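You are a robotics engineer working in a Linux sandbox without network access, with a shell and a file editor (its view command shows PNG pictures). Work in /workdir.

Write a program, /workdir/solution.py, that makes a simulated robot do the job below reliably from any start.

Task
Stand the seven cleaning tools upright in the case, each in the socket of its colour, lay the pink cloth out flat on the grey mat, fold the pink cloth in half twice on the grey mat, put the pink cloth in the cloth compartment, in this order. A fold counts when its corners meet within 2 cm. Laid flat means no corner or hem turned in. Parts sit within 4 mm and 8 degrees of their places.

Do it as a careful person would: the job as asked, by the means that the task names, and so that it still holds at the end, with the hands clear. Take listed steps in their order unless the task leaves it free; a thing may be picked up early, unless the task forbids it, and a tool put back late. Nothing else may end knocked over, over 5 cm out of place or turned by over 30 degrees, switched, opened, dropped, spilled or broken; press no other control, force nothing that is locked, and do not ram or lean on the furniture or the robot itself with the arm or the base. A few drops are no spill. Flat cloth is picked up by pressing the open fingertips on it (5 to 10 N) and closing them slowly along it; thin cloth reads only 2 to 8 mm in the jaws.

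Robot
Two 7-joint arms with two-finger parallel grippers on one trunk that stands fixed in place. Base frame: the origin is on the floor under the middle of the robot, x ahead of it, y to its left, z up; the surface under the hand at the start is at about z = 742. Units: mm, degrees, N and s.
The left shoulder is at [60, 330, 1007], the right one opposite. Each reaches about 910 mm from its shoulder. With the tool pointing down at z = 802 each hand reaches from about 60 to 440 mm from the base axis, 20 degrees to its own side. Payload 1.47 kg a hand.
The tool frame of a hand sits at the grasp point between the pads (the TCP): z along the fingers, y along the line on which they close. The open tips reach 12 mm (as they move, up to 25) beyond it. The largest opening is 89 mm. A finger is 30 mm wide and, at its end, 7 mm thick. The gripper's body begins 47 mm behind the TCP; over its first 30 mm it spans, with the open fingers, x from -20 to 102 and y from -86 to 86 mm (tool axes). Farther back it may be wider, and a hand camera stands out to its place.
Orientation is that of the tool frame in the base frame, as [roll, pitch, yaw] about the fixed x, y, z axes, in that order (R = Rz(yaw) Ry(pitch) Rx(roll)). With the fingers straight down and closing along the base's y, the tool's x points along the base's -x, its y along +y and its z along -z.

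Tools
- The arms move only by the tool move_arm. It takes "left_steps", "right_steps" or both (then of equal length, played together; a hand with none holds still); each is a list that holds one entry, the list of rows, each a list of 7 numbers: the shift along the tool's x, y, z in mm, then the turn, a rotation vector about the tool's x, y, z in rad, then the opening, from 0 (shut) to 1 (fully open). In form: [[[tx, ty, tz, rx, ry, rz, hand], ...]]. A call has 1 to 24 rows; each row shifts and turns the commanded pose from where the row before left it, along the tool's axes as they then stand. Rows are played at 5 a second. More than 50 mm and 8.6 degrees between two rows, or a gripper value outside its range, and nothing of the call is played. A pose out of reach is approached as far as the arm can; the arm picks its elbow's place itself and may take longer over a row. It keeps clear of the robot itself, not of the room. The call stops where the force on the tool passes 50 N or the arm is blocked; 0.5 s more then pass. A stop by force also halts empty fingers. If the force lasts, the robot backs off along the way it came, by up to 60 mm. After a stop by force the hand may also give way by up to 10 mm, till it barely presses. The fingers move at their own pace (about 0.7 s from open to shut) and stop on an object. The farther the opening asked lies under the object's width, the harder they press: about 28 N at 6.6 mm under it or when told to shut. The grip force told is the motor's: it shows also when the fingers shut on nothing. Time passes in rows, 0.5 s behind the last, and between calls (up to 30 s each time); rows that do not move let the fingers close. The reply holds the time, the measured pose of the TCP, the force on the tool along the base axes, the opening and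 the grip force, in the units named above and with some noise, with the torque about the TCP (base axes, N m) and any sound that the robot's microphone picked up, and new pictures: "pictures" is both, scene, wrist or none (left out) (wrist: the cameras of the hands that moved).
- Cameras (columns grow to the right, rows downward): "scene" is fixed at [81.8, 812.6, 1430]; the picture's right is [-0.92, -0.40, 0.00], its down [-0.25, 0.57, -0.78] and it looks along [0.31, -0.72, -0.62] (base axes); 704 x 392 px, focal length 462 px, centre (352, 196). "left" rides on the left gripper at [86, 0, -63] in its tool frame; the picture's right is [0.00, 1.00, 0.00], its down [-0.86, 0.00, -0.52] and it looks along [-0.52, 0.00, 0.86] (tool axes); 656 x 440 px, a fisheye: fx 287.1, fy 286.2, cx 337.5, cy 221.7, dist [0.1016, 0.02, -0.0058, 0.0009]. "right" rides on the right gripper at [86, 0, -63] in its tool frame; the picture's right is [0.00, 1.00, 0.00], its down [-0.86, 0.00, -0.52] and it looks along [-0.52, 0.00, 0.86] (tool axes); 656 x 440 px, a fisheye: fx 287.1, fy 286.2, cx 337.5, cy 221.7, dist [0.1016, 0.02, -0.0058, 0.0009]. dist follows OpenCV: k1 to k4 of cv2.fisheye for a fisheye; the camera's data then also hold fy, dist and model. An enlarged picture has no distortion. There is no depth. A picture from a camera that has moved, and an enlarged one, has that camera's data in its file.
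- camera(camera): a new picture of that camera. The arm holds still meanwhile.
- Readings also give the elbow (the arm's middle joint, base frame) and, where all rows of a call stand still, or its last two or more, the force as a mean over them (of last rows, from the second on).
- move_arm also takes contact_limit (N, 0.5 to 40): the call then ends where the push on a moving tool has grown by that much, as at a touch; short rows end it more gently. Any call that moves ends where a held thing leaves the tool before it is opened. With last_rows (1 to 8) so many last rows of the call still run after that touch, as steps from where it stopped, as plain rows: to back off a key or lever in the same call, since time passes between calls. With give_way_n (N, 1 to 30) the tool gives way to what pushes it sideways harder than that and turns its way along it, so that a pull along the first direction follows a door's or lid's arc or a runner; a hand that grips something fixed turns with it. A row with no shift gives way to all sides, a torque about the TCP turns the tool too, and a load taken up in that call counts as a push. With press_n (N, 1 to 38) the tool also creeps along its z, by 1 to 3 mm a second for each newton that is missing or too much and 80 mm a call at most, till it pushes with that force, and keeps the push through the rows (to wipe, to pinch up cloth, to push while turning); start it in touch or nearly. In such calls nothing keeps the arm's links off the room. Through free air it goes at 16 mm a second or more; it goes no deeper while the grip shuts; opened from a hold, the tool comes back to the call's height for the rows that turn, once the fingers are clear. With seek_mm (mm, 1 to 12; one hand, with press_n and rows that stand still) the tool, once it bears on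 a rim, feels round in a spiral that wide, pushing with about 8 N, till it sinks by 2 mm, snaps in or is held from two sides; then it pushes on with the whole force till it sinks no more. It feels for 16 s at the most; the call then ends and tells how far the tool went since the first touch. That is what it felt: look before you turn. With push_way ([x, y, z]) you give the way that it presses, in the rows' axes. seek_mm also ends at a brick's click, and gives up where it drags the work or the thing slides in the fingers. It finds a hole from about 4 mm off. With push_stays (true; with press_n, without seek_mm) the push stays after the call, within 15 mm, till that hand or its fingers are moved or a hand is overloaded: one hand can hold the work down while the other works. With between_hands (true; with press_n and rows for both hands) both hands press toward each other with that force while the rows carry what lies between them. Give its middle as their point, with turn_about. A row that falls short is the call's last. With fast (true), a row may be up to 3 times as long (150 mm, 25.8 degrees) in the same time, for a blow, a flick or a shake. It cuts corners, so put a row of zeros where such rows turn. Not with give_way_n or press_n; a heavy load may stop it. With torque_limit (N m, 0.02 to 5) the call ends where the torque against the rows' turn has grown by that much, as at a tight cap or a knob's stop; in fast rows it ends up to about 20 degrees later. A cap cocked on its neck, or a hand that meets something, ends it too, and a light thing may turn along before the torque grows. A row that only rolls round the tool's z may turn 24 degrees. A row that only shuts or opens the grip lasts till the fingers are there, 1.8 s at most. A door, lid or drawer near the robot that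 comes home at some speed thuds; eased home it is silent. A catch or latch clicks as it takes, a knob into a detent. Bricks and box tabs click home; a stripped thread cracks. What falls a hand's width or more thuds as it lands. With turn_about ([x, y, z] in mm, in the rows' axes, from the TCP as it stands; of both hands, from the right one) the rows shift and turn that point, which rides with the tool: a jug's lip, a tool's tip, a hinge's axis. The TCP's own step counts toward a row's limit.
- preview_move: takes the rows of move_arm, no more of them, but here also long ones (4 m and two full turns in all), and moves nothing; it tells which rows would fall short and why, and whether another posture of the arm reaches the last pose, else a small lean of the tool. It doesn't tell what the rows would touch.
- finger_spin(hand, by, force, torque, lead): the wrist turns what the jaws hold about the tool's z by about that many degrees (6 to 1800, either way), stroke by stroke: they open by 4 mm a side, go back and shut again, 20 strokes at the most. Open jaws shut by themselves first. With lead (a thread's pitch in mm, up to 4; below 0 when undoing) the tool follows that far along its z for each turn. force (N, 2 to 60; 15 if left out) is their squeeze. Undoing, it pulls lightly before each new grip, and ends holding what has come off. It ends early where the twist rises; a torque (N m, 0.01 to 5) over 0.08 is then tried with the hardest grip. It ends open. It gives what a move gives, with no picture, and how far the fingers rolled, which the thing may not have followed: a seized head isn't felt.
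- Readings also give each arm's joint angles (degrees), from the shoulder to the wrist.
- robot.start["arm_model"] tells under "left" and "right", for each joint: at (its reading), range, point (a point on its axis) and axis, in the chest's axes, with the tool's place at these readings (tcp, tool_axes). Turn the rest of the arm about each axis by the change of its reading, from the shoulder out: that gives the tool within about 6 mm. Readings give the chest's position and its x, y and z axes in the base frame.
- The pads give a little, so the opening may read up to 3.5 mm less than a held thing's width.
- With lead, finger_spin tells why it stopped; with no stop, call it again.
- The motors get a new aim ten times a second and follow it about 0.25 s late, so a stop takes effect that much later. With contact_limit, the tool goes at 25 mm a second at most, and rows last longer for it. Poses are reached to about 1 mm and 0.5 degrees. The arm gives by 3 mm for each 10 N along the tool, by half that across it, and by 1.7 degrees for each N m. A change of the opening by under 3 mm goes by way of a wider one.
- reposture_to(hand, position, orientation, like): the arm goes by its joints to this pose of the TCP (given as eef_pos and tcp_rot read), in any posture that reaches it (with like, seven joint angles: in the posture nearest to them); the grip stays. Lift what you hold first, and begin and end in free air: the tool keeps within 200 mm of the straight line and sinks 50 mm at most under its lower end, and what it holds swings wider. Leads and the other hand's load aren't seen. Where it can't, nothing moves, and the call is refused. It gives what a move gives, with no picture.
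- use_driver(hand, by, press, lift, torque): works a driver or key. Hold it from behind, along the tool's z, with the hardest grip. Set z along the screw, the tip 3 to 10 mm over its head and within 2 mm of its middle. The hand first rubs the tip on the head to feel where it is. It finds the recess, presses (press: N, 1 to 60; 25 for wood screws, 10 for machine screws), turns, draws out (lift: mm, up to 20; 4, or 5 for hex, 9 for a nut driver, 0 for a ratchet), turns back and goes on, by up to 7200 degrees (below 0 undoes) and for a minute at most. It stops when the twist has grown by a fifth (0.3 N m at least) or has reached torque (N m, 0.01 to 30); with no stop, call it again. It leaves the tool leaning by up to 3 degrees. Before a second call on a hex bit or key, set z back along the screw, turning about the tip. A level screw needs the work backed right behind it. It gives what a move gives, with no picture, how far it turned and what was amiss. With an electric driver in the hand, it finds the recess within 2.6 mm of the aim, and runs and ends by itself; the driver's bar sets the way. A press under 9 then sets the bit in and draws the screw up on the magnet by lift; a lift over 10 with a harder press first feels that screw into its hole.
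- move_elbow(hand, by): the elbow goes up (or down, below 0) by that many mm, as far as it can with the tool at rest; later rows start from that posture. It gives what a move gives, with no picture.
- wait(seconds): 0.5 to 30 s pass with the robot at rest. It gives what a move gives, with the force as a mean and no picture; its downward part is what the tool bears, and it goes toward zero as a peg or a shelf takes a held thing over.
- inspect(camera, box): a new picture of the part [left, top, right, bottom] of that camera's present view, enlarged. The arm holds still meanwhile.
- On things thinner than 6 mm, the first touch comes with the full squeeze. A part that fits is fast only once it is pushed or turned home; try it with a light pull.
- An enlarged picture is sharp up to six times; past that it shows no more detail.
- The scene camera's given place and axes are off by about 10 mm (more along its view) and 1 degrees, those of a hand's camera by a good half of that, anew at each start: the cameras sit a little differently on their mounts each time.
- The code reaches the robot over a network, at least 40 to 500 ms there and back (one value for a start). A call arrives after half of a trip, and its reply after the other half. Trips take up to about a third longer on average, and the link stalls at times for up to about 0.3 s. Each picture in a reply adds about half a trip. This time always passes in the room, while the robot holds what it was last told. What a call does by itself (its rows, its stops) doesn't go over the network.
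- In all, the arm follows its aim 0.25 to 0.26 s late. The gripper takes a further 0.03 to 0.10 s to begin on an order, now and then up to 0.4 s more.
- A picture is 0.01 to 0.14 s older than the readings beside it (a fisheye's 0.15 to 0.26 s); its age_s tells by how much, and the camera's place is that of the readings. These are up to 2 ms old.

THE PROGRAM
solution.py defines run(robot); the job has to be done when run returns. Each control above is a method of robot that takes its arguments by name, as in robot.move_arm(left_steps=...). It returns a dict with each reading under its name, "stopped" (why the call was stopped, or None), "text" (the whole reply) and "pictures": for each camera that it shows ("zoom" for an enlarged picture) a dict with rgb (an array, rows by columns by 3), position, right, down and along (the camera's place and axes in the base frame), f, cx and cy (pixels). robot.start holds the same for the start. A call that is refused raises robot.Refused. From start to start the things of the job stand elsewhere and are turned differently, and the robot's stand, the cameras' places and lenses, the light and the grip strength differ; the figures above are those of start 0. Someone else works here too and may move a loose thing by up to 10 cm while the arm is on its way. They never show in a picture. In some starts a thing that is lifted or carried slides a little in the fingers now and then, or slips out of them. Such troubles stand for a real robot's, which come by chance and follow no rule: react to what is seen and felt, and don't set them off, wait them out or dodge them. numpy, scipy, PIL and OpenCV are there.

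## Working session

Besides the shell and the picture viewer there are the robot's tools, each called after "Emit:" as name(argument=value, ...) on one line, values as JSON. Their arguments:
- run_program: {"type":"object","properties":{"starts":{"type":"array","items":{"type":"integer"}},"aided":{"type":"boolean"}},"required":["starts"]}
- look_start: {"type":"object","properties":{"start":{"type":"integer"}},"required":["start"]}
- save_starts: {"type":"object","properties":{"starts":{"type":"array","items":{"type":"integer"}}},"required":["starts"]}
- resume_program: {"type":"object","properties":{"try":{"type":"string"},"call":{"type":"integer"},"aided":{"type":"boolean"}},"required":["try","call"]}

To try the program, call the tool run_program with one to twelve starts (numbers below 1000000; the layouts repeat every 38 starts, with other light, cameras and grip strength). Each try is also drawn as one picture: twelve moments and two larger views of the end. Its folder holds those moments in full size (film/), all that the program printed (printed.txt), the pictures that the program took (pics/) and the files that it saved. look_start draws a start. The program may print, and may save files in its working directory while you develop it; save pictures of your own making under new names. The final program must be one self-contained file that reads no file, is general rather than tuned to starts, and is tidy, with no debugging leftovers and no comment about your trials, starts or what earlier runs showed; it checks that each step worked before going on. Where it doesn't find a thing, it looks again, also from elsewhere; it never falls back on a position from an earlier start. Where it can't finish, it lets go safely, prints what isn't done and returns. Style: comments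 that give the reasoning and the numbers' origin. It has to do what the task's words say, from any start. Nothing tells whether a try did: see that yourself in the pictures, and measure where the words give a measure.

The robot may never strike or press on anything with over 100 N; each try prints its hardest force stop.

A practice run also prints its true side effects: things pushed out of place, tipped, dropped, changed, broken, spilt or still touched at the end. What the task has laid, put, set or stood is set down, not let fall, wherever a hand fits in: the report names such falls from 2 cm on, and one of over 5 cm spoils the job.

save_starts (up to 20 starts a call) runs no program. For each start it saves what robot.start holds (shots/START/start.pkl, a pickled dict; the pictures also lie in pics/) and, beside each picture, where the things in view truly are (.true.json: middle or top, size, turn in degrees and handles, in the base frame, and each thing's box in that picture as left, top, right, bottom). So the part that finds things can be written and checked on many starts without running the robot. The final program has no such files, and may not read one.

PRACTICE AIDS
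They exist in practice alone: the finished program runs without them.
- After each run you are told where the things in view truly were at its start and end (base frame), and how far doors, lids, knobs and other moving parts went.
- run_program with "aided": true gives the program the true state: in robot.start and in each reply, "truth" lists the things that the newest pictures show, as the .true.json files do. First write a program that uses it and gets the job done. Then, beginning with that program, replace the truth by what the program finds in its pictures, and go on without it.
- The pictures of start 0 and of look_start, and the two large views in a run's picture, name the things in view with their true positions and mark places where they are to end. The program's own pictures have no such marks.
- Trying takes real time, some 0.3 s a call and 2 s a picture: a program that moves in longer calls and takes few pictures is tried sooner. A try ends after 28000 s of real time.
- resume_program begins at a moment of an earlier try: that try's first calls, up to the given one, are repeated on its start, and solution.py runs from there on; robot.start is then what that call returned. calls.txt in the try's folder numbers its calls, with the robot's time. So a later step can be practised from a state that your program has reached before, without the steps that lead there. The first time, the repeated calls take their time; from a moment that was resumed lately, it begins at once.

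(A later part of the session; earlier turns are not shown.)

```bash
cd /workdir; cat src/60_cloth.py
```

```text
# ------------------------------------------------------------------------------------------
# Spreading the cloth
# ------------------------------------------------------------------------------------------
# A pinch leaves a crease. From this far off a corner on, the cloth's weight flattens it again;
# nearer, the corner would stay turned up.
OFF_CORNER = 46.0
# Standing on their corners, the fingers take the cloth along; standing flat, they often slide.
INWARD_TILT = (12, 20, 28)
ANY_TILT = (*INWARD_TILT, 0, -12, -22, -32)
# Ways of laying hanging cloth down, as (distance from the end, height, lean). The hands go
# further than the cloth is long, so that its end is dragged a little and can't tuck under.
STRIP_PATH = ((420, 370, 0), (310, 325, 0), (170, 225, 0), (0, 150, 0))
TRIANGLE_PATH = ((300, 230, 0), (215, 180, 0), (100, 110, 0), (25, 45, 15), (0, 15, 25))
SHEET_PATH = ((290, 235, 0), (215, 190, 0), (100, 115, 0), (25, 50, -10), (-8, 28, -20), (0, 10, -15))


def rectangle(near, far, half):
    return np.array([(near, -half), (far, -half), (far, half), (near, half)], float)


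# Where the cloth ends up, from the line between the hands.
TRIANGLE = np.array([(0, -150), (0, 150), (200, 0)])
SHEET = rectangle(-70, CLOTH_SIZE - 25, HALF)       # with room to pull it smooth
SHEET_TURNS = np.arange(-10, 11, 5)     # more would not fit on the mat


class Spreader(Handler):
    """Gets the cloth from any heap to lying flat on the mat.

    One hand takes it beside a free corner and draws it out into a strip, whose far end is the
    opposite corner. Laid down by these two, it forms a triangle with a third corner at the apex.
    Held beside two neighbouring corners, it hangs open and is laid out."""

    def __init__(self, site):
        super().__init__(site)
        self.known_corners = []     # where the last step has left corners of the cloth
        self.pulls = []             # the ends of the laid sheet that are yet to be pulled
        self.relaid = False         # whether the last step was to lay it out by two corners

    def overview(self, hand):
        """A view from over the mat, and the cloth's rough outline in it."""
        rig, mat = self.rig, self.site.mat
        if not self.holding(rig.other(hand)):
            rig.rest(rig.other(hand))
        with suppress(FellShort):
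            rig.move(hand.to(hand.view_pose(at_height(mat.middle, MAT_Z), 420, above=18), OPEN))
        rig.settle()
        return Outline.seen(hand.look(), mat.middle, 450)

    def look(self, hand=None, heights=False):
        """The outline of the cloth on the mat; its heights take three more views."""
        rig, hand = self.rig, hand or self.rig.right
        outline = self.overview(hand)
        if outline is None or np.any(np.abs(self.site.mat.to_local(outline.middle)) > MAT_SIZE / 2):
            raise Astray("the cloth is not on the mat")
        view = hand.look_closely(outline.grown(12))
        outline = Outline.seen(view, outline.middle, 240) or outline
        if heights:
            others = []
            for slant, aside in ((28, 0), (-12, 26), (-12, -26)):
                rig.move(hand.to(hand.view_pose(at_height(outline.middle, MAT_Z), 380, slant, above=18, aside=aside)))
                rig.settle()
                others.append(hand.look_closely(outline.grown(20)))
            outline.measure_heights(view, others)
        return outline

    def likelihood(self, corner):
        return corner.promise + any(length(corner.at - known) < 45 for known in self.known_corners) / 2

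    def pair_holds(self, edges, tilts, sides=(1, -1)):
        """(cost, hold) for the ways in which the two hands can pinch pleats into two edges.
        The cloth is to trail to the left (side 1) or the right (-1) of the line between them."""
        middle, line = (edges[0].middle + edges[1].middle) / 2, bearing(edges[1].middle - edges[0].middle)
        ahead = np.mean([hand.heading(middle) for hand in self.rig.hands])
        hands = self.rig.hands[::-1] if wrap(line - ahead) > 0 else self.rig.hands
        for cost, poses in self.pinches({hand: pleat_poses(edge, tilts) for hand, edge in zip(hands, edges)}):
            for side in sides:
                yield cost, Hold(Frame(middle, line + 90 * side), poses)

    def plans(self, holds, turns, shape, path, sequel=lambda goal: 0):
        """(cost, hold, goal) for laying each hold down with each turn that leaves the arms
        uncrossed. sequel gives what the next step will cost from there."""
        places = {}
        for (cost, hold), turn in itertools.product(holds, turns):
            tips = {hand: hold.frame.to_local(pose.to_base(TIP)) for hand, pose in hold.poses.items()}
            if tips[self.rig.left][1] * np.cos(np.radians(turn)) <= 0:
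                continue
            if turn not in places:
                strain, goal = self.place(turn, shape, {hand: [tip, tip + (0.85 * path[0][0], 0)] for hand, tip in tips.items()})
                places[turn] = strain + sequel(goal), goal.middle
            strain, middle = places[turn]
            yield cost + strain, hold, Frame(middle, wrap(turn, hold.frame.turn))

    def first_hold(self, outline):
        """The best one-handed hold beside a free corner, and whether that corner lies back along
        the outline (way 1) or ahead (-1). Failing that, a hold away from any corner."""
        edges, options = [], []
        for corner, way in itertools.product(outline.corners[:5], (1, -1)):
            edge, doubt = outline.edge(corner.along + way * OFF_CORNER)
            short = max(OFF_CORNER - corner.runs[int(way < 0)], 0)
            edges.append((doubt - 2 * self.likelihood(corner) + short / 30, edge, way))
        for along in np.arange(0, len(outline.points) * OUTLINE_PITCH, 30):
            edges.append((*outline.edge(along)[::-1], 1))
        for doubt, edge, way in sorted(edges, key=lambda entry: entry[0]):
            if len(options) < 12 and all(length(corner.at - edge.middle) > OFF_CORNER - 8
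                                         for corner in outline.corners if corner.promise > 0.4):
                options += [(doubt + cost / 20 + way * hand.side / 10 + hand.side / 10, Hold(edge, poses), way)
                            for hand in self.rig.hands for cost, poses in self.pinches({hand: pleat_poses(edge, ANY_TILT)})]
        if not options:
            raise Astray("no edge of the cloth can be reached")
        return min(options, key=lambda option: option[0])[1:]

    def draw_out(self, hold, twist):
        """Lifts the cloth by one hand and drags its lower end into the other one's reach."""
        (hand,), hold, plans = hold.poses, hold.moved(hold.present), []
        for turn in range(50, 151, 10):
            cost, goal = self.place(-hand.side * turn, [(80, 0), (200, -60), (200, 60), (370, 0)],
                                    {hand: [(0, 0), (360, 0)], self.rig.other(hand): [(200, -50), (200, 50)]})
            plans += [(cost + abs(turn - 100) / 100 + abs(off) / 30,
                       Hold(Frame(hold.frame.middle, hold.frame.turn + twist + off), hold.poses), goal)
                      for off in range(-60, 61, 20)]
        hold, goal = self.choose(plans, STRIP_PATH, "draw the cloth out")
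        self.hoist(hold, goal, *STRIP_PATH[0][:2], over=80)
        self.lay(hold, goal, STRIP_PATH)
        return goal

    def far_edges(self, hand, strip, anyhow):
        """Looks at the free end of a strip for places beside the corner there."""
        end = strip.to_base((220, 0))
        with suppress(FellShort):
            self.rig.move(hand.to(hand.view_pose(at_height(end, MAT_Z), 300, 10), OPEN))
        self.rig.settle()
        outline = Outline.seen(hand.look_closely(at_height(strip.to_base(rectangle(60, 340, 130)), MAT_Z)), end, 200)
        if outline is None:
            raise Slipped("the cloth is not where it was laid")
        options, furthest = [], strip.to_local(outline.points)[:, 0].max()
        if furthest < 110:
            raise Setback("the cloth hangs bunched up")
        for corner, way in itertools.product(outline.corners, (1, -1)):
            edge, doubt = outline.edge(corner.along + way * OFF_CORNER)
            if strip.to_local(corner.at)[0] > furthest - 15 and (anyhow or corner.promise > 0.2 and doubt < 0.7):
                options.append((doubt - corner.promise, edge))
        log('far', [(round(c.promise, 2), strip.to_local(c.at), c.runs) for c in outline.corners if strip.to_local(c.at)[0] > furthest - 30], [round(o[0], 2) for o in options[:4]])
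        return outline, [edge for _, edge in sorted(options, key=lambda option: option[0])]

    def apex_edges(self, hand):
        """Looks for the free corner at the end of the hem that begins by the other hand, and for
        the place beside it on its other hem."""
        outline, edges = self.look(hand), []
        for corner in outline.corners:
            offset = self.rig.other(hand).tip[:2] - corner.at
            facing = corner.sides @ unit(offset)
            edge, doubt = outline.edge(corner.along + (1, -1)[np.argmin(facing)] * OFF_CORNER)
            if corner.promise > 0.2 and 170 < length(offset) < 280 and facing.max() > 0.9 and doubt < 0.7:
                log('apex', corner.promise, length(offset), facing, doubt)
                edges.append((abs(length(offset) - 245) / 40 + doubt - corner.promise, edge))
        return outline, [edge for _, edge in sorted(edges, key=lambda option: option[0])]

    def join(self, anchor, outline, edges, side, width, turns, shape, path, sequel=lambda goal: 0):
        """The free hand joins the anchoring one on one of these edges, and they lay the cloth
        down, trailing to the left (side 1) or right (-1) of the line from the anchor to the
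        other hand. Returns hold and goal, or None if there is no way to."""
        first, = anchor.poses
        second = self.rig.other(first)
        for edge in edges:
            line = bearing(edge.middle - first.tip[:2])
            frame = Frame((edge.middle + first.tip[:2]) / 2, line + 90 * side)
            options = self.pinches({first: [(0, first.pose)], second: pleat_poses(edge, ANY_TILT)})
            for _, poses in sorted(options, key=lambda option: option[0]):
                # Each hand will turn its pleat to run toward the other.
                twists = {first: line - anchor.present.turn, second: line + 180 - edge.turn}
                slack = Hold(frame, {hand: Pose.putting(TIP, at_height(pose.to_base(TIP), MAT_Z), pose.yaw + wrap(twists[hand]),
                                                        INWARD_TILT[0] * toward(line + 180 * (hand is second)))
                                     for hand, pose in poses.items()})
                plans = self.plans([(0, slack.widened((width - slack.width) / 2))],
                                   turns + 90 * (side - first.side), shape, path, sequel)
                try:
                    hold, goal = self.choose(plans, path, "lay the cloth down")
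                except NoRoom:
                    continue
                self.pinch(self.hover(Hold(frame, poses), outline))
                return self.lay_taut(hold, goal, path), goal
        return None

    def lay_taut(self, hold, goal, path):
        back, height = path[1][0], path[0][1]
        slack = hold.widened((length(self.rig.left.tip - self.rig.right.tip) - hold.width) / 2 - 6)
        self.hoist(slack, goal, back, height, over=HALF / 2)
        hold = self.stretch(hold, goal, back, height)
        self.lay(hold, goal, path)
        return hold

    def leave_sheet(self, hold, goal):
        self.unpinch(hold, goal)
        self.pulls, self.known_corners = [goal.turn + 180, goal.turn], []

    def open_up(self, outline):
        """From a heap by way of strip and triangle to the open sheet."""
        anchor, way = self.first_hold(outline)
        first, = anchor.poses
        second = self.rig.other(first)

        def apex_cost(goal):
            """Will the second arm get past the first one to the apex?"""
            tips = {first: (0, 150 * way), second: (160, -20 * way)}
            poses = {hand: Pose.putting(TIP, at_height(goal.to_base(tip), MAT_Z + HOVER * (hand is second)),
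                                        hand.heading(goal.middle)) for hand, tip in tips.items()}
            return (max(40 - arm_clearance(poses, 0), 0) / 10
                    + max(length((poses[second].tcp - second.shoulder)[:2]) - 660, 0) / 15)

        log('anchor', first.name, way, anchor.frame.middle)
        self.pinch(self.hover(anchor, outline))
        self.known_corners = []
        for attempt, twist in enumerate((0, 60, -60)):
            seen = self.far_edges(second, self.draw_out(anchor, twist), attempt == 2)
            if self.join(anchor, *seen, way, 300, way * np.arange(-40, 21, 10), TRIANGLE, TRIANGLE_PATH, apex_cost):
                self.known_corners = [second.tip[:2]]
                self.release([second])
                laid = self.join(anchor, *self.apex_edges(second), -way, 245, SHEET_TURNS, SHEET, SHEET_PATH)
                return self.leave_sheet(*laid) if laid else self.release([first])
            self.rig.rest(second)
        raise Setback("the second hand found no place on the cloth")

    def lay_by_end(self, outline):
        """Lays the cloth out anew from two free corners with a whole hem between them, held
        beside them on their other hems. Tells whether there were such corners."""
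        options = []
        for first, second in outline.hems():
            edges, doubts = zip(outline.edge(first.along - OFF_CORNER), outline.edge(second.along + OFF_CORNER))
            likelihood = self.likelihood(first) + self.likelihood(second)
            log('end', first.at, second.at, doubts, likelihood)
            # On a cloth that is nearly open, even a curled corner is surely one of its own.
            if max(doubts) < 1 + outline.share and likelihood > 1 - outline.share:
                plans = self.plans(self.pair_holds(edges, ANY_TILT, (1,)), np.r_[SHEET_TURNS, SHEET_TURNS + 180], SHEET, SHEET_PATH)
                with suppress(NoRoom):
                    options.append((sum(doubts) - likelihood, *self.choose(plans, SHEET_PATH, "lay the cloth out")))
        if options:
            _, hold, goal = min(options, key=lambda option: option[0])
            self.pinch(self.hover(hold, outline))
            self.leave_sheet(self.lay_taut(hold, goal, SHEET_PATH), goal)
        return bool(options)

    def on_mat(self, points, margin=0.0):
        return np.all(np.abs(self.site.mat.to_local(points)) < MAT_SIZE / 2 - margin)

    def pull(self, outline, k):
        """Slides the sheet by the corners of one side, as far as the mat allows. The mat holds
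        the rest back, which takes out ridges and unrolls a hem that is tucked under."""
        frame = Frame(outline.mid_side(k).to_base((20, 0)), outline.mid_side(k).turn)
        poses = {}
        for hand in self.rig.hands:
            outward = wrap(frame.turn + 90, 90 * hand.side, 180)
            place = frame.middle + (outline.sides[k] / 2 - 37) * toward(outward)
            beside = outline.points[np.abs((outline.points - place) @ toward(outward)) < 2]
            place = place + (frame.to_local(beside)[:, 0].min() + 18) * toward(frame.turn)
            poses[hand] = Pose.putting(TIP, at_height(place, MAT_Z + 6), outward, -INWARD_TILT[0] * toward(outward))
        hold = Hold(frame, poses)
        ways = [way for way in range(15, 111, 5) if way == 15 or self.on_mat(outline.points - (way + 20) * toward(frame.turn))]
        plans = [(-way / 20, hold, Frame(frame.to_base((-way, 0)), frame.turn)) for way in ways]
        goal = self.choose(plans, ((0, 0, 0),), "pull the cloth smooth")[1]
        log('pull', frame.turn, length(goal.middle - frame.middle))
        self.press(self.hover(Hold(frame, hold.at(frame)), outline, 0), DRAW)
        self.draw(poses, frame, length(goal.middle - frame.middle), np.clip((CLOTH_SIZE + 10 - outline.sides[k]) / 2, 3, 12))

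    def is_flat(self, outline):
        """A hem turned in takes 20 mm off two sides, and a corner turned in leaves 15 missing.
        While a pull is still to come, even low ridges are not put up with."""
        log('flat?', outline.share, outline.sides, outline.missing)
        leeway = 0.5 if self.pulls else 1.0
        return (outline.share > 0.96 and np.all(np.abs(outline.sides - CLOTH_SIZE) < 12 * leeway)
                and outline.missing.max() < 9 * leeway and self.on_mat(outline.points))

    def spread(self, outline):
        """Takes the cloth one step nearer to lying flat."""
        if self.pulls and outline.share > 0.7:
            return self.pull(outline, outline.side_before(self.pulls.pop(0)))
        self.pulls, outline = [], self.look(heights=True)
        # If laying it out by two corners has left it doubled, they were not its own.
        self.relaid = (outline.share > 0.7 or not self.relaid) and self.lay_by_end(outline)
        if not self.relaid:
            self.open_up(outline)

    def fetch(self):
        """Brings the cloth from wherever it lies to the middle of the mat."""
        site, rig = self.site, self.rig
        rig.rest(rig.right)
        outline = site.search(rig.left, lambda view: Outline.seen(view, site.mat.to_base(TABLE_FROM_MAT.mean(axis=0)), 480), "cloth")
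        middle = outline.points.mean(axis=0)
        places = (middle + np.array([0.0, 0.4, 0.8])[:, None, None] * (outline.points[::150] - middle)).reshape(-1, 2)
        for place, hand in itertools.product(places[site.on_table(places, 30)], rig.hands):
            heading, point = hand.heading(place), at_height(place, site.ground(place))
            options = [(0, Pose.putting(finger_reach(PINCH_GAP) * UP, point + corner_drop(tilt) * UP, heading, tilt * toward(heading)))
                       for tilt in (*INWARD_TILT, -12, 40)]
            for _, poses in self.pinches({hand: options}):
                hold = Hold(Frame(place, heading), poses)
                self.pinch(self.hover(hold, outline))
                return self.let_go()
        raise Setback("the cloth is out of reach")

    def let_go(self):
        """Lays what the hands hold on the mat and takes them clear. It is lowered on a slope,
        since it would coil up into a tight heap if it came straight down."""
        rig, mat = self.rig, self.site.mat
        hands = [hand for hand in rig.hands if self.holding(hand)]
        for hand in rig.hands:
            if hand not in hands:
                rig.move(hand.to(gap=max(hand.asked_gap, 20)))
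                rig.rest(hand)
        if hands:
            middle = np.mean([hand.tip for hand in hands], axis=0)
            way, height = (np.array([115, -115 * hands[0].side]), 360) if len(hands) == 1 else (np.array([100, 0]), 240)
            stations = at_height(middle, MAT_Z + height), at_height(mat.middle + way, MAT_Z + height), at_height(mat.middle - way, MAT_Z + 22)
            rig.move(*(together({hand: hand.tip_pose(hand.tip - middle + station, hand.pose.yaw) for hand in hands}, stride=20)
                       for station in stations))
            self.release(hands)
        for hand in hands:
            rig.rest(hand)
```

```bash
cd /workdir; cat src/65_fold.py src/70_run.py; cat w/hooks.py w/exp3.py w/build.sh
```

```text
# ------------------------------------------------------------------------------------------
# Folding the cloth and putting it away
# ------------------------------------------------------------------------------------------
FOLD_PATH = ((205, 140, 0), (185, 112, 0), (130, 72, 0), (65, 30, 20), (0, 10, 35))
PACKET_PATH = ((175, 160, 0), (165, 135, 0), (130, 105, 0), (80, 65, 0), (25, 25, 0), (0, 10, 0))
PLEAT = 15.0        # how far the fold lies behind the fingertips that lay it down
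OBLONG = rectangle(-PLEAT, HALF - PLEAT, HALF)
PACKET = rectangle(-PLEAT, HALF - PLEAT, HALF / 2)
PACKET_GAP, PACKET_BITE = 62.0, 48.0


class Folder(Spreader):
    """Each fold is made by lifting the cloth at the middles of two opposite sides, so that its
    halves hang side by side, and drawing it down again. That creases it along the fold only."""

    def __init__(self, site):
        super().__init__(site)
        self.trails = []        # for each fold made so far, the bearing from it to the free edges

    def is_folded(self, outline, times):
        """Corners that are 20 mm apart would make a side 10 mm longer or leave as much missing."""
        nominal = np.array([HALF, HALF, CLOTH_SIZE / times, CLOTH_SIZE / times])
        if len(self.trails) == times: log('folded?', times, outline.sides, outline.missing)
        return (len(self.trails) >= times and np.all(np.abs(np.sort(outline.sides) - nominal) < 20)
                and outline.missing.max() < 14)

    def plan_fold(self, plans, layers):
        """Hold and goal for a fold. The lower half takes the longer way from the fingers to the
        mat, by 3.5 mm for each layer, so the pleats are made half that far off the middle."""
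        hold, goal = self.choose(plans, FOLD_PATH, "fold the cloth")
        log('fold', layers, hold.frame.turn, goal.turn, [length(p.lean) for p in hold.poses.values()])
        return hold.moved(Frame(hold.frame.to_base((1.75 * layers, 0)), hold.frame.turn)), goal

    def drape(self, hold, goal):
        self.hoist(hold, goal, *FOLD_PATH[0][:2], over=0)
        self.lay(hold, goal, FOLD_PATH)
        self.release(hold.poses)

    def fold_once(self, outline):
        """The folded cloth is laid down turned, such that the arms can get at its long sides."""
        def next_cost(goal):
            edges = Frame(goal.to_base((-PLEAT, 0)), goal.turn), Frame(goal.to_base((HALF - PLEAT, 0)), goal.turn + 180)
            return 2 * min((cost for cost, _ in self.pair_holds(edges, INWARD_TILT)), default=np.inf)

        holds = [option for k in (0, 1) for option in self.pair_holds((outline.mid_side(k), outline.mid_side(k + 2)), ANY_TILT)]
        turns = [turn + quarter for turn in range(20, 71, 10) for quarter in range(0, 360, 90)]
        hold, goal = self.plan_fold(self.plans(holds, turns, OBLONG, FOLD_PATH, next_cost), 1)
        self.pinch(self.hover(hold, outline))
        self.drape(hold, goal)
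        self.trails, self.known_corners = [goal.turn], goal.to_base(OBLONG[1:3])

    def bare_strip(self, hand, hems):
        """How far inward of that side the cloth begins under the hand's fingers, and how wide
        its lower layer lies bare there. The upper hem shows on it as a dark line."""
        inward, along = np.arange(-15, 45, 0.25), FOLD_GAP / 2 + np.arange(8)
        grid = at_height(hems.to_base(np.stack(np.meshgrid(inward, np.r_[-along, along]), axis=-1)), MAT_Z + 1)
        self.rig.settle()
        view = hand.look_closely(grid)
        light = view.resample(view.rgb.sum(axis=2), grid) * (view.resample(pinkness(view), grid) > 0)
        lit = light > np.maximum(0.75 * maximum_filter1d(light, 24), 0.6 * np.median(light[:, -80:], axis=1)[:, None])
        edges = np.argmax(lit, axis=1)
        lines = np.argmax(~lit & (inward > inward[edges, None]), axis=1)
        widths = np.maximum(inward[lines] - inward[edges], 0)
        return np.median(inward[edges].reshape(2, -1), axis=1).max(), np.median(widths.reshape(2, -1), axis=1).min()

    def bare_lower_hem(self, hand, pose, hems):
        """Fingers take along only the layer that they touch, so they have to stand on the lower
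        one. Draws the upper one back till there is room for that, and returns the pose there."""
        rig, inward = self.rig, at_height(toward(hems.turn), 0)
        for draws in range(4):
            edge, width = self.bare_strip(hand, hems)
            log('bare', edge, width)
            if width >= 3 or draws == 3:
                return pose + edge * inward
            self.press({hand: pose + (edge + 18) * inward}, DRAW)
            rig.move(hand.to(hand.pose + 11 * inward, stride=3), press_n=DRAW)
            rig.move(hand.to(hand.pose + 20 * UP, stride=10), hand.to(pose + HOVER * UP))

    def fold_again(self, outline):
        def next_cost(goal):
            return min((cost for cost, _ in self.packet_holds(Frame(goal.to_base((-PLEAT, 0)), goal.turn))), default=np.inf)

        spine, hems = (outline.mid_side(outline.side_before(self.trails[0]) + k) for k in (0, 2))
        # At the hems the fingers stand only 2.5 mm within the edge.
        holds = self.pair_holds((spine, Frame(hems.to_base((-3.5, 0)), hems.turn)), INWARD_TILT)
        hold, goal = self.plan_fold(self.plans(holds, range(0, 360, 15), PACKET, FOLD_PATH, next_cost), 2)
        poses = self.hover(hold, outline, FOLD_GAP)
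        hand = min(poses, key=lambda hand: length(poses[hand].tcp[:2] - hems.middle))
        poses[hand] = self.bare_lower_hem(hand, poses[hand], hems)
        self.pinch(poses)
        self.drape(replace(hold, poses=poses), goal)
        self.trails[1:] = [goal.turn]
        self.known_corners = [goal.to_base((HALF - PLEAT, hold.frame.to_local(hems.middle)[1]))]

    def packet_holds(self, spine):
        """(cost, hold) for the left hand across the last fold, one finger beside the cloth: that
        is the one edge by which all four layers come along."""
        place = at_height(spine.to_base((PACKET_BITE - PACKET_GAP / 2, 0)), MAT_Z)
        options = [(abs(tilt) / 5, Pose.putting(finger_reach(PACKET_GAP) * UP, place + corner_drop(tilt) * UP,
                                                spine.turn + 90 * side, tilt * toward(spine.turn + 90)))
                   for tilt in (0, 10, -10, 20, -20) for side in (1, -1)]
        frame = Frame(place[:2], spine.turn)
        return [(cost, Hold(frame, poses)) for cost, poses in self.pinches({self.rig.left: options}, PACKET_GAP)]

    def stow(self, outline):
        """Draws the packet into the compartment over a wall that has no tools behind it."""
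        site, hand = self.site, self.rig.left
        spine = outline.mid_side(outline.side_before(self.trails[1]))
        middle = site.case.to_base(COMPARTMENT_AT)
        goals = [Frame(middle - 50 * toward(turn), turn) for turn in site.case.turn + np.array([-90, 0, 90])]
        plans = [(cost + length(goal.middle - hand.shoulder[:2]) / 200 + length(goal.to_base((120, 0)) - hand.shoulder[:2]) / 200, hold, goal)
                 for cost, hold in self.packet_holds(spine) for goal in goals]
        hold, goal = self.choose(plans, PACKET_PATH, "put the cloth away")
        log('stow', hold.frame.turn, goal.turn, [length(p.lean) for p in hold.poses.values()])
        self.press(self.hover(hold, outline, PACKET_GAP), 10)
        # The finger on the cloth stays where it is, so that it doesn't shift the top layer.
        self.gather([hand], 10, at_height((PACKET_GAP / 2 - 4) * toward(spine.turn), 0))
        hold = hold.moved(hold.present)
        self.rig.move(together(hold.at(hold.frame, 25, 80), stride=20), together(hold.at(hold.frame, 60, 150), stride=20))
        load = level_grid(hand.tip, 80, hand.tip[2] - 125, 20)
        site.travel(hand, hold.at(goal, *PACKET_PATH[0])[hand], load=load)
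        self.check_hold([hand])
        self.lay(hold, goal, PACKET_PATH)
        self.release([hand])

    def is_stowed(self):
        site, hand = self.site, self.rig.left
        middle = at_height(site.case.to_base(COMPARTMENT_AT), CASE_FLOOR)
        self.rig.move(hand.to(hand.view_pose(middle, 330, above=18), OPEN))
        self.rig.settle()
        outline = Outline.seen(hand.look_closely(level_grid(middle, 130, CASE_FLOOR, 130)), middle, 160, CASE_FLOOR + 5)
        log('stowed?', outline.sides, outline.missing, np.abs(site.case.to_local(outline.points) - COMPARTMENT_AT).max(axis=0))
        return outline is not None and np.abs(site.case.to_local(outline.points) - COMPARTMENT_AT).max() < COMPARTMENT_SIZE / 2 + 5

    def step(self):
        """Looks at the cloth and does what comes next. Tells whether that has finished the job.
        A fold that has come out badly is spread out again."""
        try:
            outline = self.look()
            if self.is_folded(outline, 2):
                self.stow(outline)
                return self.is_stowed()
            if self.is_folded(outline, 1):
                self.fold_again(outline)
            elif self.is_flat(outline):
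                self.fold_once(outline)
            else:
                self.trails = []
                self.spread(outline)
        except Astray:
            self.trails = []
            self.fetch()
        return False


# ------------------------------------------------------------------------------------------
# The job
# ------------------------------------------------------------------------------------------
def run(robot):
    troubles = Setback, robot.Refused

    def make_safe(let_go):
        for _ in range(3):
            try:
                return let_go()
            except troubles as trouble:
                print(f"While letting go: {trouble}")

    def persist(step, let_go, tries):
        """Repeats a step, each time from a new look, till it tells that its work is done."""
        for _ in range(tries):
            try:
                if step():
                    return True
            except troubles as trouble:
                print(f"Setback: {trouble}")
                make_safe(let_go)
        return False

    site = Site(Rig(robot))
    packer, folder = Packer(site), Folder(site)
    packed = persist(site.survey, packer.let_go, 3) and persist(packer.step, packer.let_go, 14)
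    stowed = packed and persist(folder.step, folder.let_go, 24)
    # The cloth has been carried past the tools, so they get a last look.
    packed = persist(packer.step, packer.let_go, 4) if stowed else packed
    make_safe(packer.let_go)

    undone = [f"stand the {kind.name} in its socket" for kind in KINDS if not (packed or site.packed(kind))]
    if not stowed:
        undone += ["lay the cloth out flat and fold it", "fold it a second time", "put it in its compartment"][len(folder.trails):]
    print("Not done: " + "; ".join(undone) if undone else "The kit is packed.")
def keep(v,h,tag='p',**k):
    pickle.dump(dict(pic={k: x for k, x in v.picture.items() if k != 'rgb'}, png=cv2.imencode('.png', v.picture['rgb'])[1], position=v.position, axes=v.axes, white=v.white, tip=h.tip, yaw=h.pose.yaw, truth=ctruth(), **k), open(tag+'%04d.pkl' % _N[0], 'wb')); shot(v,tag)
_LAST=[None]
_hook(Hand,'look',lambda v,h:_LAST.__setitem__(0,v)); _hook(Hand,'look_closely',lambda v,h,p:_LAST.__setitem__(0,v))
_hook(Folder,'bare_strip',lambda r,s,h,f:(keep(_LAST[0],h,'e',frame=(f.middle,f.turn)),log('edge',f.to_local(ctruth()).round().astype(int).tolist())))
def rel(site,name,goal,hands=None):
    if hands:
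        T=np.array([h.tip for h in hands]); sceneshot(site, np.r_[T+[100,100,30],T-[100,100,-30],at_height(T+[100,100,0],742),at_height(T-[100,100,0],742)])
    else: site.rig.robot.camera(camera='scene')
    C=ctruth(); log(name,'max',max(cspread()[0],default=0),np.c_[goal.to_local(C),C[:,2]-742].round().astype(int).tolist(),'top',TRUTH['pink cloth']['top_z']-742)
_pre(Handler,'lay',lambda s,hold,g,path:rel(s.site,'hang',g,list(hold.poses)))
_hook(Folder,'drape',lambda r,s,hold,g:rel(s.site,'FOLDED',g))
_hook(Folder,'is_stowed',lambda r,s:log('STOWED',r,cspread(),(s.site.case.to_local(ctruth())-COMPARTMENT_AT).round().tolist()))
def tipshot(h): pass
def _limit(s,*a):
    if _SIM[0]>LIMIT: raise TimeoutError
_pre(Folder,'spread',_limit); _pre(Folder,'draw_out',_limit)
LIMIT=9999
Packer.step=lambda s: (s.site.tools or s.site.find_tools() or s.site.tools.update({k:s.site.socket(k) for k in KINDS if 0})) or True
_run=run
def run(robot):
    try: _run(Spy(robot))
    except TimeoutError: log('TIME')
    except Exception: log(traceback.format_exc())
LIMIT=330
#!/bin/bash
# build.sh            -> final solution.py ; build.sh dev [files] -> with logging hooks
cd /workdir; cat src/*.py > w/sol.py
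if [ -z "$1" ]; then cp w/sol.py solution.py; else shift; cat w/sol.py w/dev.py "$@" > solution.py; fi
python3 w/names.py
(cd /tmp; python3 -c "import runpy; runpy.run_path(\"/workdir/solution.py\")")
```

```bash
cd /workdir; cat src/30_find.py src/32_toolsee.py
```

```text
# ------------------------------------------------------------------------------------------
# Finding the case and the mat, and calibrating the cameras
# ------------------------------------------------------------------------------------------
def colour_match(rgb, kind):
    """From 0 to 1: how much each pixel has this tool's colour."""
    hue, saturation, value = cv2.split(cv2.cvtColor(rgb / 255, cv2.COLOR_RGB2HSV))
    off = wrap(hue - kind.hue)
    # A hue belongs to the nearest of the tools' and the cloth's, up to 25 degrees away.
    others = wrap(np.array([k.hue for k in KINDS if k is not kind] + [CLOTH_HUE]) - kind.hue)
    room = np.minimum(min(25, others[others > 0].min() / 2) - off,
                      off - max(-25, others[others < 0].max() / 2))
    # The bluish mat and warm shadows reach a saturation of 0.3, other greys half of that.
    # In the dark, hue means nothing.
    grey = 0.27 if kind.hue < 60 or 200 < kind.hue < 240 else 0.15
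    return (np.clip(0.5 + room / 6, 0, 1) * np.clip((saturation - grey) / 0.12, 0, 1)
            * np.clip((saturation * value - 0.03) / 0.04, 0, 1)).astype(np.float32)


def spot_case(view):
    """The case's rough frame, where the seven rings fit the picture best, or None."""
    pitch = 2.0
    grid = level_grid(view.position, 560, CASE_TOP, pitch)
    radii = length(level_grid(np.zeros(2), 30, 0, pitch))
    ring_maps = []
    for kind in KINDS:
        off = np.abs(radii - (kind.radius + SOCKET_PLAY + RING_WIDTH / 2))
        ring, beside = off <= 2, (off >= 4) & (off <= 7)
        kernel = (ring / ring.sum() - beside / beside.sum()).astype(np.float32)
        match = cv2.filter2D(view.resample(colour_match(view.rgb, kind), grid), -1, kernel)
        ring_maps.append(cv2.dilate(np.clip(match, 0, 0.4) / 0.4, np.ones((3, 3))) + 0.2 * match)
    best_score, best = 3.0, None        # as good as three clear rings; chance gives under two
    for turn in range(-180, 180, 2):
        total = 0
        for kind, ring_map in zip(KINDS, ring_maps):
            shift = np.rint(Frame(np.zeros(2), turn).to_base(kind.socket) / pitch).astype(int)
            total = total + np.roll(ring_map, -shift[::-1], axis=(0, 1))
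        if total.max() > best_score:
            best_score, best = total.max(), Frame(grid[peak(total)][:2], turn)
    return best


def socket_field(case):
    """The corners of the part of the case that holds the sockets, with a margin."""
    return at_height(case.to_base(list(itertools.product((-158, -32), (-100, 100)))), CASE_TOP)


def edge_offsets(profiles, steps):
    """Where profiles, sampled at steps from inside to outside, fall; and by how much. The
    area under a profile gives the edge's place finer than a pixel, however blurred it is."""
    inside, outside = profiles[:, :4].mean(axis=1), profiles[:, -4:].mean(axis=1)
    fall = inside - outside
    share = np.clip((profiles - outside[:, None]) / np.maximum(fall, 1e-6)[:, None], 0, 1)
    return steps[0] + (steps[1] - steps[0]) * (share.sum(axis=1) - 0.5), fall


def ring_middles(view, case):
    """The middle of each ring that shows well, within 18 mm of where the case has it."""
    spokes = toward(np.arange(0, 360, 7.5))
    chroma = np.ptp(view.rgb, axis=2)
    matches = {kind: colour_match(view.rgb, kind) for kind in KINDS}

    def around(image, middles, radii):
        points = middles[..., None, None, :] + np.asarray(radii)[:, None] * spokes[:, None, :]
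        return view.sample(image, at_height(points, CASE_TOP))

    def fit(kind, middles):
        values = around(matches[kind], middles, kind.radius + SOCKET_PLAY + RING_WIDTH + np.array([-2, 2]))
        return values[..., 0] - values[..., 1]

    wide, near = (level_grid(np.zeros(2), half, 0, pitch)[..., :2].reshape(-1, 2)
                  for half, pitch in ((18, 1.5), (5, 0.5)))
    shift = wide[np.argmax(sum(fit(k, case.to_base(k.socket) + wide).mean(axis=1) for k in KINDS))]
    steps = np.linspace(-2, 2, 41)
    found = {}
    for kind in KINDS:
        outer = kind.radius + SOCKET_PLAY + RING_WIDTH
        middles = case.to_base(kind.socket) + shift + near
        scores = fit(kind, middles).mean(axis=1)
        middle = middles[scores >= scores.max() - 0.02].mean(axis=0)
        for _ in range(2):
            offsets, fall = edge_offsets(around(chroma, middle, outer + steps), steps)
            clear = (fall > 12) & (fit(kind, middle) > 0.3)
            if clear.mean() < 0.55:     # a circle is well fixed by more than half of it
                break
            circle = least_squares(lambda x: offsets[clear] - x[2] - spokes[clear] @ x[:2],
                                   np.zeros(3), loss="soft_l1", f_scale=0.1).x
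            middle = middle + circle[:2]
        else:
            found[kind] = middle
    return found


def fit_frame(local, seen):
    """The frame that carries the local points nearest to those seen."""
    a, b = (points @ [1, 1j] for points in (local - local.mean(axis=0), seen - seen.mean(axis=0)))
    turn = np.degrees(np.angle(np.sum(b * a.conj())))
    return Frame(seen.mean(axis=0) - Frame(np.zeros(2), turn).to_base(local.mean(axis=0)), turn)


def fit_mount(sightings, case, doubt):
    """The camera's mount and the case's frame that explain (picture, kinds, pixels) sightings
    of the rings, and each sighting's remaining error. The case is known to doubt mm."""
    def errors(x):
        frame = Frame(x[6:8], x[8])
        return [View(picture, x[:6]).on_level(pixels, CASE_TOP)[:, :2]
                - frame.to_base([kind.socket for kind in kinds]) for picture, kinds, pixels in sightings]

    def residuals(x):
        # A weak pull toward the given mount, which is good to some 6 mm and 0.6 degrees.
        return np.r_[np.concatenate(errors(x)).ravel(), 0.2 * x[:3] / 6, 0.2 * x[3:6] / 0.6,
                     0.2 * (x[6:8] - case.middle) / doubt]

    x = least_squares(residuals, np.r_[np.zeros(6), case.middle, case.turn]).x
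    return x[:6], Frame(x[6:8], x[8]), np.array([length(e).mean() for e in errors(x)])


def spot_mat(view):
    """The mat's frame, or None: the rectangle of its size that is darker and bluer than what
    lies round it."""
    pitch = 2.0
    grid = level_grid(view.position, 560, MAT_Z, pitch)
    red, _, blue = cv2.split(np.log(view.resample(cv2.GaussianBlur(view.rgb, (0, 0), 0.8), grid) + 10))
    shown = cv2.erode(view.shows(grid).astype(np.uint8), np.ones((7, 7)))
    best_score, best = 0.45, None       # nearly half of the border shows clearly
    for turn in range(-44, 46, 2):
        total = np.zeros_like(red)
        for side in range(4):
            outward, along = toward([turn + 90 * side, turn + 90 * side + 90])
            across, width = MAT_SIZE[side % 2], MAT_SIZE[1 - side % 2]
            step = np.rint(2 * outward).astype(int)[::-1]
            brighter, redder = (np.roll(image, -step, axis=(0, 1)) - np.roll(image, step, axis=(0, 1))
                                for image in (red, red - blue))
            border = np.minimum(brighter / 0.25, redder / 0.08)
            border = (np.clip(border, 0, 1) + 0.05 * np.clip(border, 0, 3)) * shown
            for place in np.linspace(-0.45, 0.45, 10):
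                shift = np.rint((outward * across / 2 + along * width * place) / pitch).astype(int)
                total += np.roll(border, -shift[::-1], axis=(0, 1)) / 40
        if total.max() > best_score:
            best_score, best = total.max(), Frame(grid[peak(total)][:2], turn)
    return best


# ------------------------------------------------------------------------------------------
# Seeing the tools
# ------------------------------------------------------------------------------------------
@dataclass(frozen=True)
class Tool:
    """Where a tool is. With arrays for foot and axis it stands for many guesses at once."""
    kind: Kind
    foot: np.ndarray        # the middle of its underside
    axis: np.ndarray

    @property
    def upright(self):
        return self.axis[2] > 0.9

    @property
    def frame(self):
        return Frame(self.foot[:2], 0.0 if self.upright else bearing(self.axis))

    def at(self, height):
        return self.foot + height * self.axis

    def carried(self, start, end):
        """Where it is once the hand that holds it has gone from one pose to the other."""
        return Tool(self.kind, end.to_base(start.to_local(self.foot)), end.axes @ start.axes.T @ self.axis)

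    def distance(self, points):
        kind, offsets = self.kind, points - self.foot
        along = offsets @ self.axis
        aside = length(offsets - along[:, None] * self.axis)
        # Caps jut out a little; on a shoulder sits a low cone, and then a neck of up to 8.5 mm.
        return np.minimum(outside(aside - kind.radius - 0.5, -along, along - min(kind.shoulder + 6, kind.height)),
                          outside(aside - 8.5, -along, along - kind.height))

    def surface(self, eye, heights, angles, beyond=0.0):
        """Points on its side (or that far beyond), at angles from the line that faces the eye."""
        across = unit(np.cross(self.axis, eye - self.foot))
        frame = np.stack(np.broadcast_arrays(np.cross(across, self.axis), across, self.axis), axis=-2)
        local = [[*(self.kind.radius + beyond) * toward(angle), height]
                 for height in heights for angle in angles]
        return self.foot[..., None, :] + np.array(local) @ frame

    def hull(self, beyond=0.0):
        heights = np.linspace(-beyond, self.kind.height + beyond, 9)
        return self.surface(np.zeros(3), heights, range(0, 360, 30), beyond)

    def likeness(self, view, match, lowest=0.0):
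        """From 0 to 1: how well the colour in a picture fills this body, and ends at its edges."""
        body, eye = self.kind.body, view.position
        heights = np.linspace(lowest + 5, body - 5, 6)

        def colour(*where):
            return view.sample(match, self.surface(eye, *where)).mean(axis=-1)

        spill = (2 * colour(heights, (-90, 90), 4) + colour([lowest - 9], (-25, 0, 25), 4)
                 + colour([self.kind.height - 4], [0], -self.kind.radius)) / 4
        # Seen from its end, the side is too narrow to tell anything.
        side_on = length(np.cross(unit(eye - self.at(body / 2)), self.axis))
        return np.maximum(colour(heights, (-45, 0, 45)) - 1.5 * spill, 0) * np.clip(side_on / 0.15 - 1, 0, 1)

    def edges(self, eye):
        """Points on the edges that the eye sees, and for each a direction along its edge."""
        rims = ((self.kind.radius, 1.0), *self.kind.rims)
        aside = length(np.cross(eye - self.foot, self.axis))
        points, further = [], []
        for (radius, height), (next_radius, next_height) in zip(rims, (*rims[1:], (0, 0))):
            beyond = radius - self.kind.radius
            arc = np.linspace(-70, 70, 15) if next_radius else np.arange(0, 360, 15)
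            points.append(self.surface(eye, [height], arc, beyond))
            further.append(self.surface(eye, [height], arc + 1, beyond))
            if abs(next_radius - radius) < 0.5:     # a straight side, with its two outlines
                grazing = np.degrees(np.arccos(min(radius / aside, 0.9)))
                heights = np.arange(height + 2, next_height - 1, 3)
                points.append(self.surface(eye, heights, (-grazing, grazing), beyond))
                further.append(points[-1] + self.axis)
        return np.concatenate(points), np.concatenate(further) - np.concatenate(points)


def fit_tool(view, place, doubts):
    """The tool's exact pose in a close picture, or None if it is not there. place(x) gives the
    pose for a few numbers x, each of which is mostly within its doubt of zero. The pose is
    the one whose edges cross the most contrast, searched in ever finer grids."""
    eye, count = view.position, len(doubts)
    kind = place(np.zeros(count)).kind
    channels = cv2.split(np.log(cv2.GaussianBlur(view.rgb, (0, 0), 1.0) + 25))
    grid = np.array(list(itertools.product(np.linspace(-1, 1, {2: 41, 3: 21, 4: 13}[count]), repeat=count)))
    x = np.zeros(count)
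    for reach in (12.0, 4.0, 1.5, 0.5):
        points, along = place(x).edges(eye)
        across = unit(np.cross(eye - points, along))
        steps = np.arange(-2 * reach - 1, 2 * reach + 1, 0.1)
        lines = points[:, None] + steps[:, None] * across[:, None]
        slopes = [gaussian_filter1d(view.sample(channel, lines), 2, order=1) / 0.1 for channel in channels]
        contrast = np.tanh(np.linalg.norm(slopes, axis=0) / 0.5)     # so that no edge outshouts the rest
        contrast = gaussian_filter1d(maximum_filter1d(contrast, 1 + 2 * int(reach / 2)), reach / 2)
        # How far each edge moves with each number; the grid is spread evenly over such moves.
        rates = np.stack([np.sum((place(x + step).edges(eye)[0] - points) * across, axis=1)
                          for step in np.eye(count)])
        spread = rates @ rates.T / len(points) + 0.16 * np.eye(count)
        changes = reach * grid @ np.linalg.inv(np.linalg.cholesky(spread))
        cells = np.clip(np.rint((changes @ rates - steps[0]) / 0.1).astype(int), 0, len(steps) - 1)
        scores = contrast[np.arange(len(points)), cells].mean(axis=1)
        scores -= 0.025 * np.sum(np.log1p(((x + changes) / doubts) ** 2), axis=1)
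        x = x + changes[np.argmax(scores)]
    log('    fit', x, scores.max(), place(x).likeness(view, colour_match(view.rgb, kind)))
    # A tool scores about 0.7 and clutter 0.3; the right colour, where it shows, adds to that.
    return place(x) if scores.max() + 0.2 * place(x).likeness(view, colour_match(view.rgb, kind)) > 0.45 else None


def refit_tool(view, tool):
    """A tool that stands or lies where it was, give or take a centimetre, or None."""
    if tool.upright:
        return fit_tool(view, lambda x: Tool(tool.kind, tool.foot + [*x, 0], UP), (10, 10))
    half = tool.kind.body / 2

    def place(x):
        axis = at_height(toward(bearing(tool.axis) + x[2]), 0)
        return Tool(tool.kind, tool.at(half) + [x[0], x[1], 0] - half * axis, axis)

    return fit_tool(view, place, (10, 10, 15))


def refit_held(view, tool, pose):
    """A held tool as it really sits: between flat pads it can slide and pivot, and across
    them it seems a little off by what is left of the camera's error."""
    pivot = (pose.to_base(TIP) - tool.foot) @ tool.axis

    def place(x):
        axis = Rotation.from_rotvec(x[3] * pose.axes[:, 1], degrees=True).apply(tool.axis)
        return Tool(tool.kind, tool.at(pivot) + pose.axes @ x[:3] - pivot * axis, axis)

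    return fit_tool(view, place, (1, 1.5, 3, 1))
```

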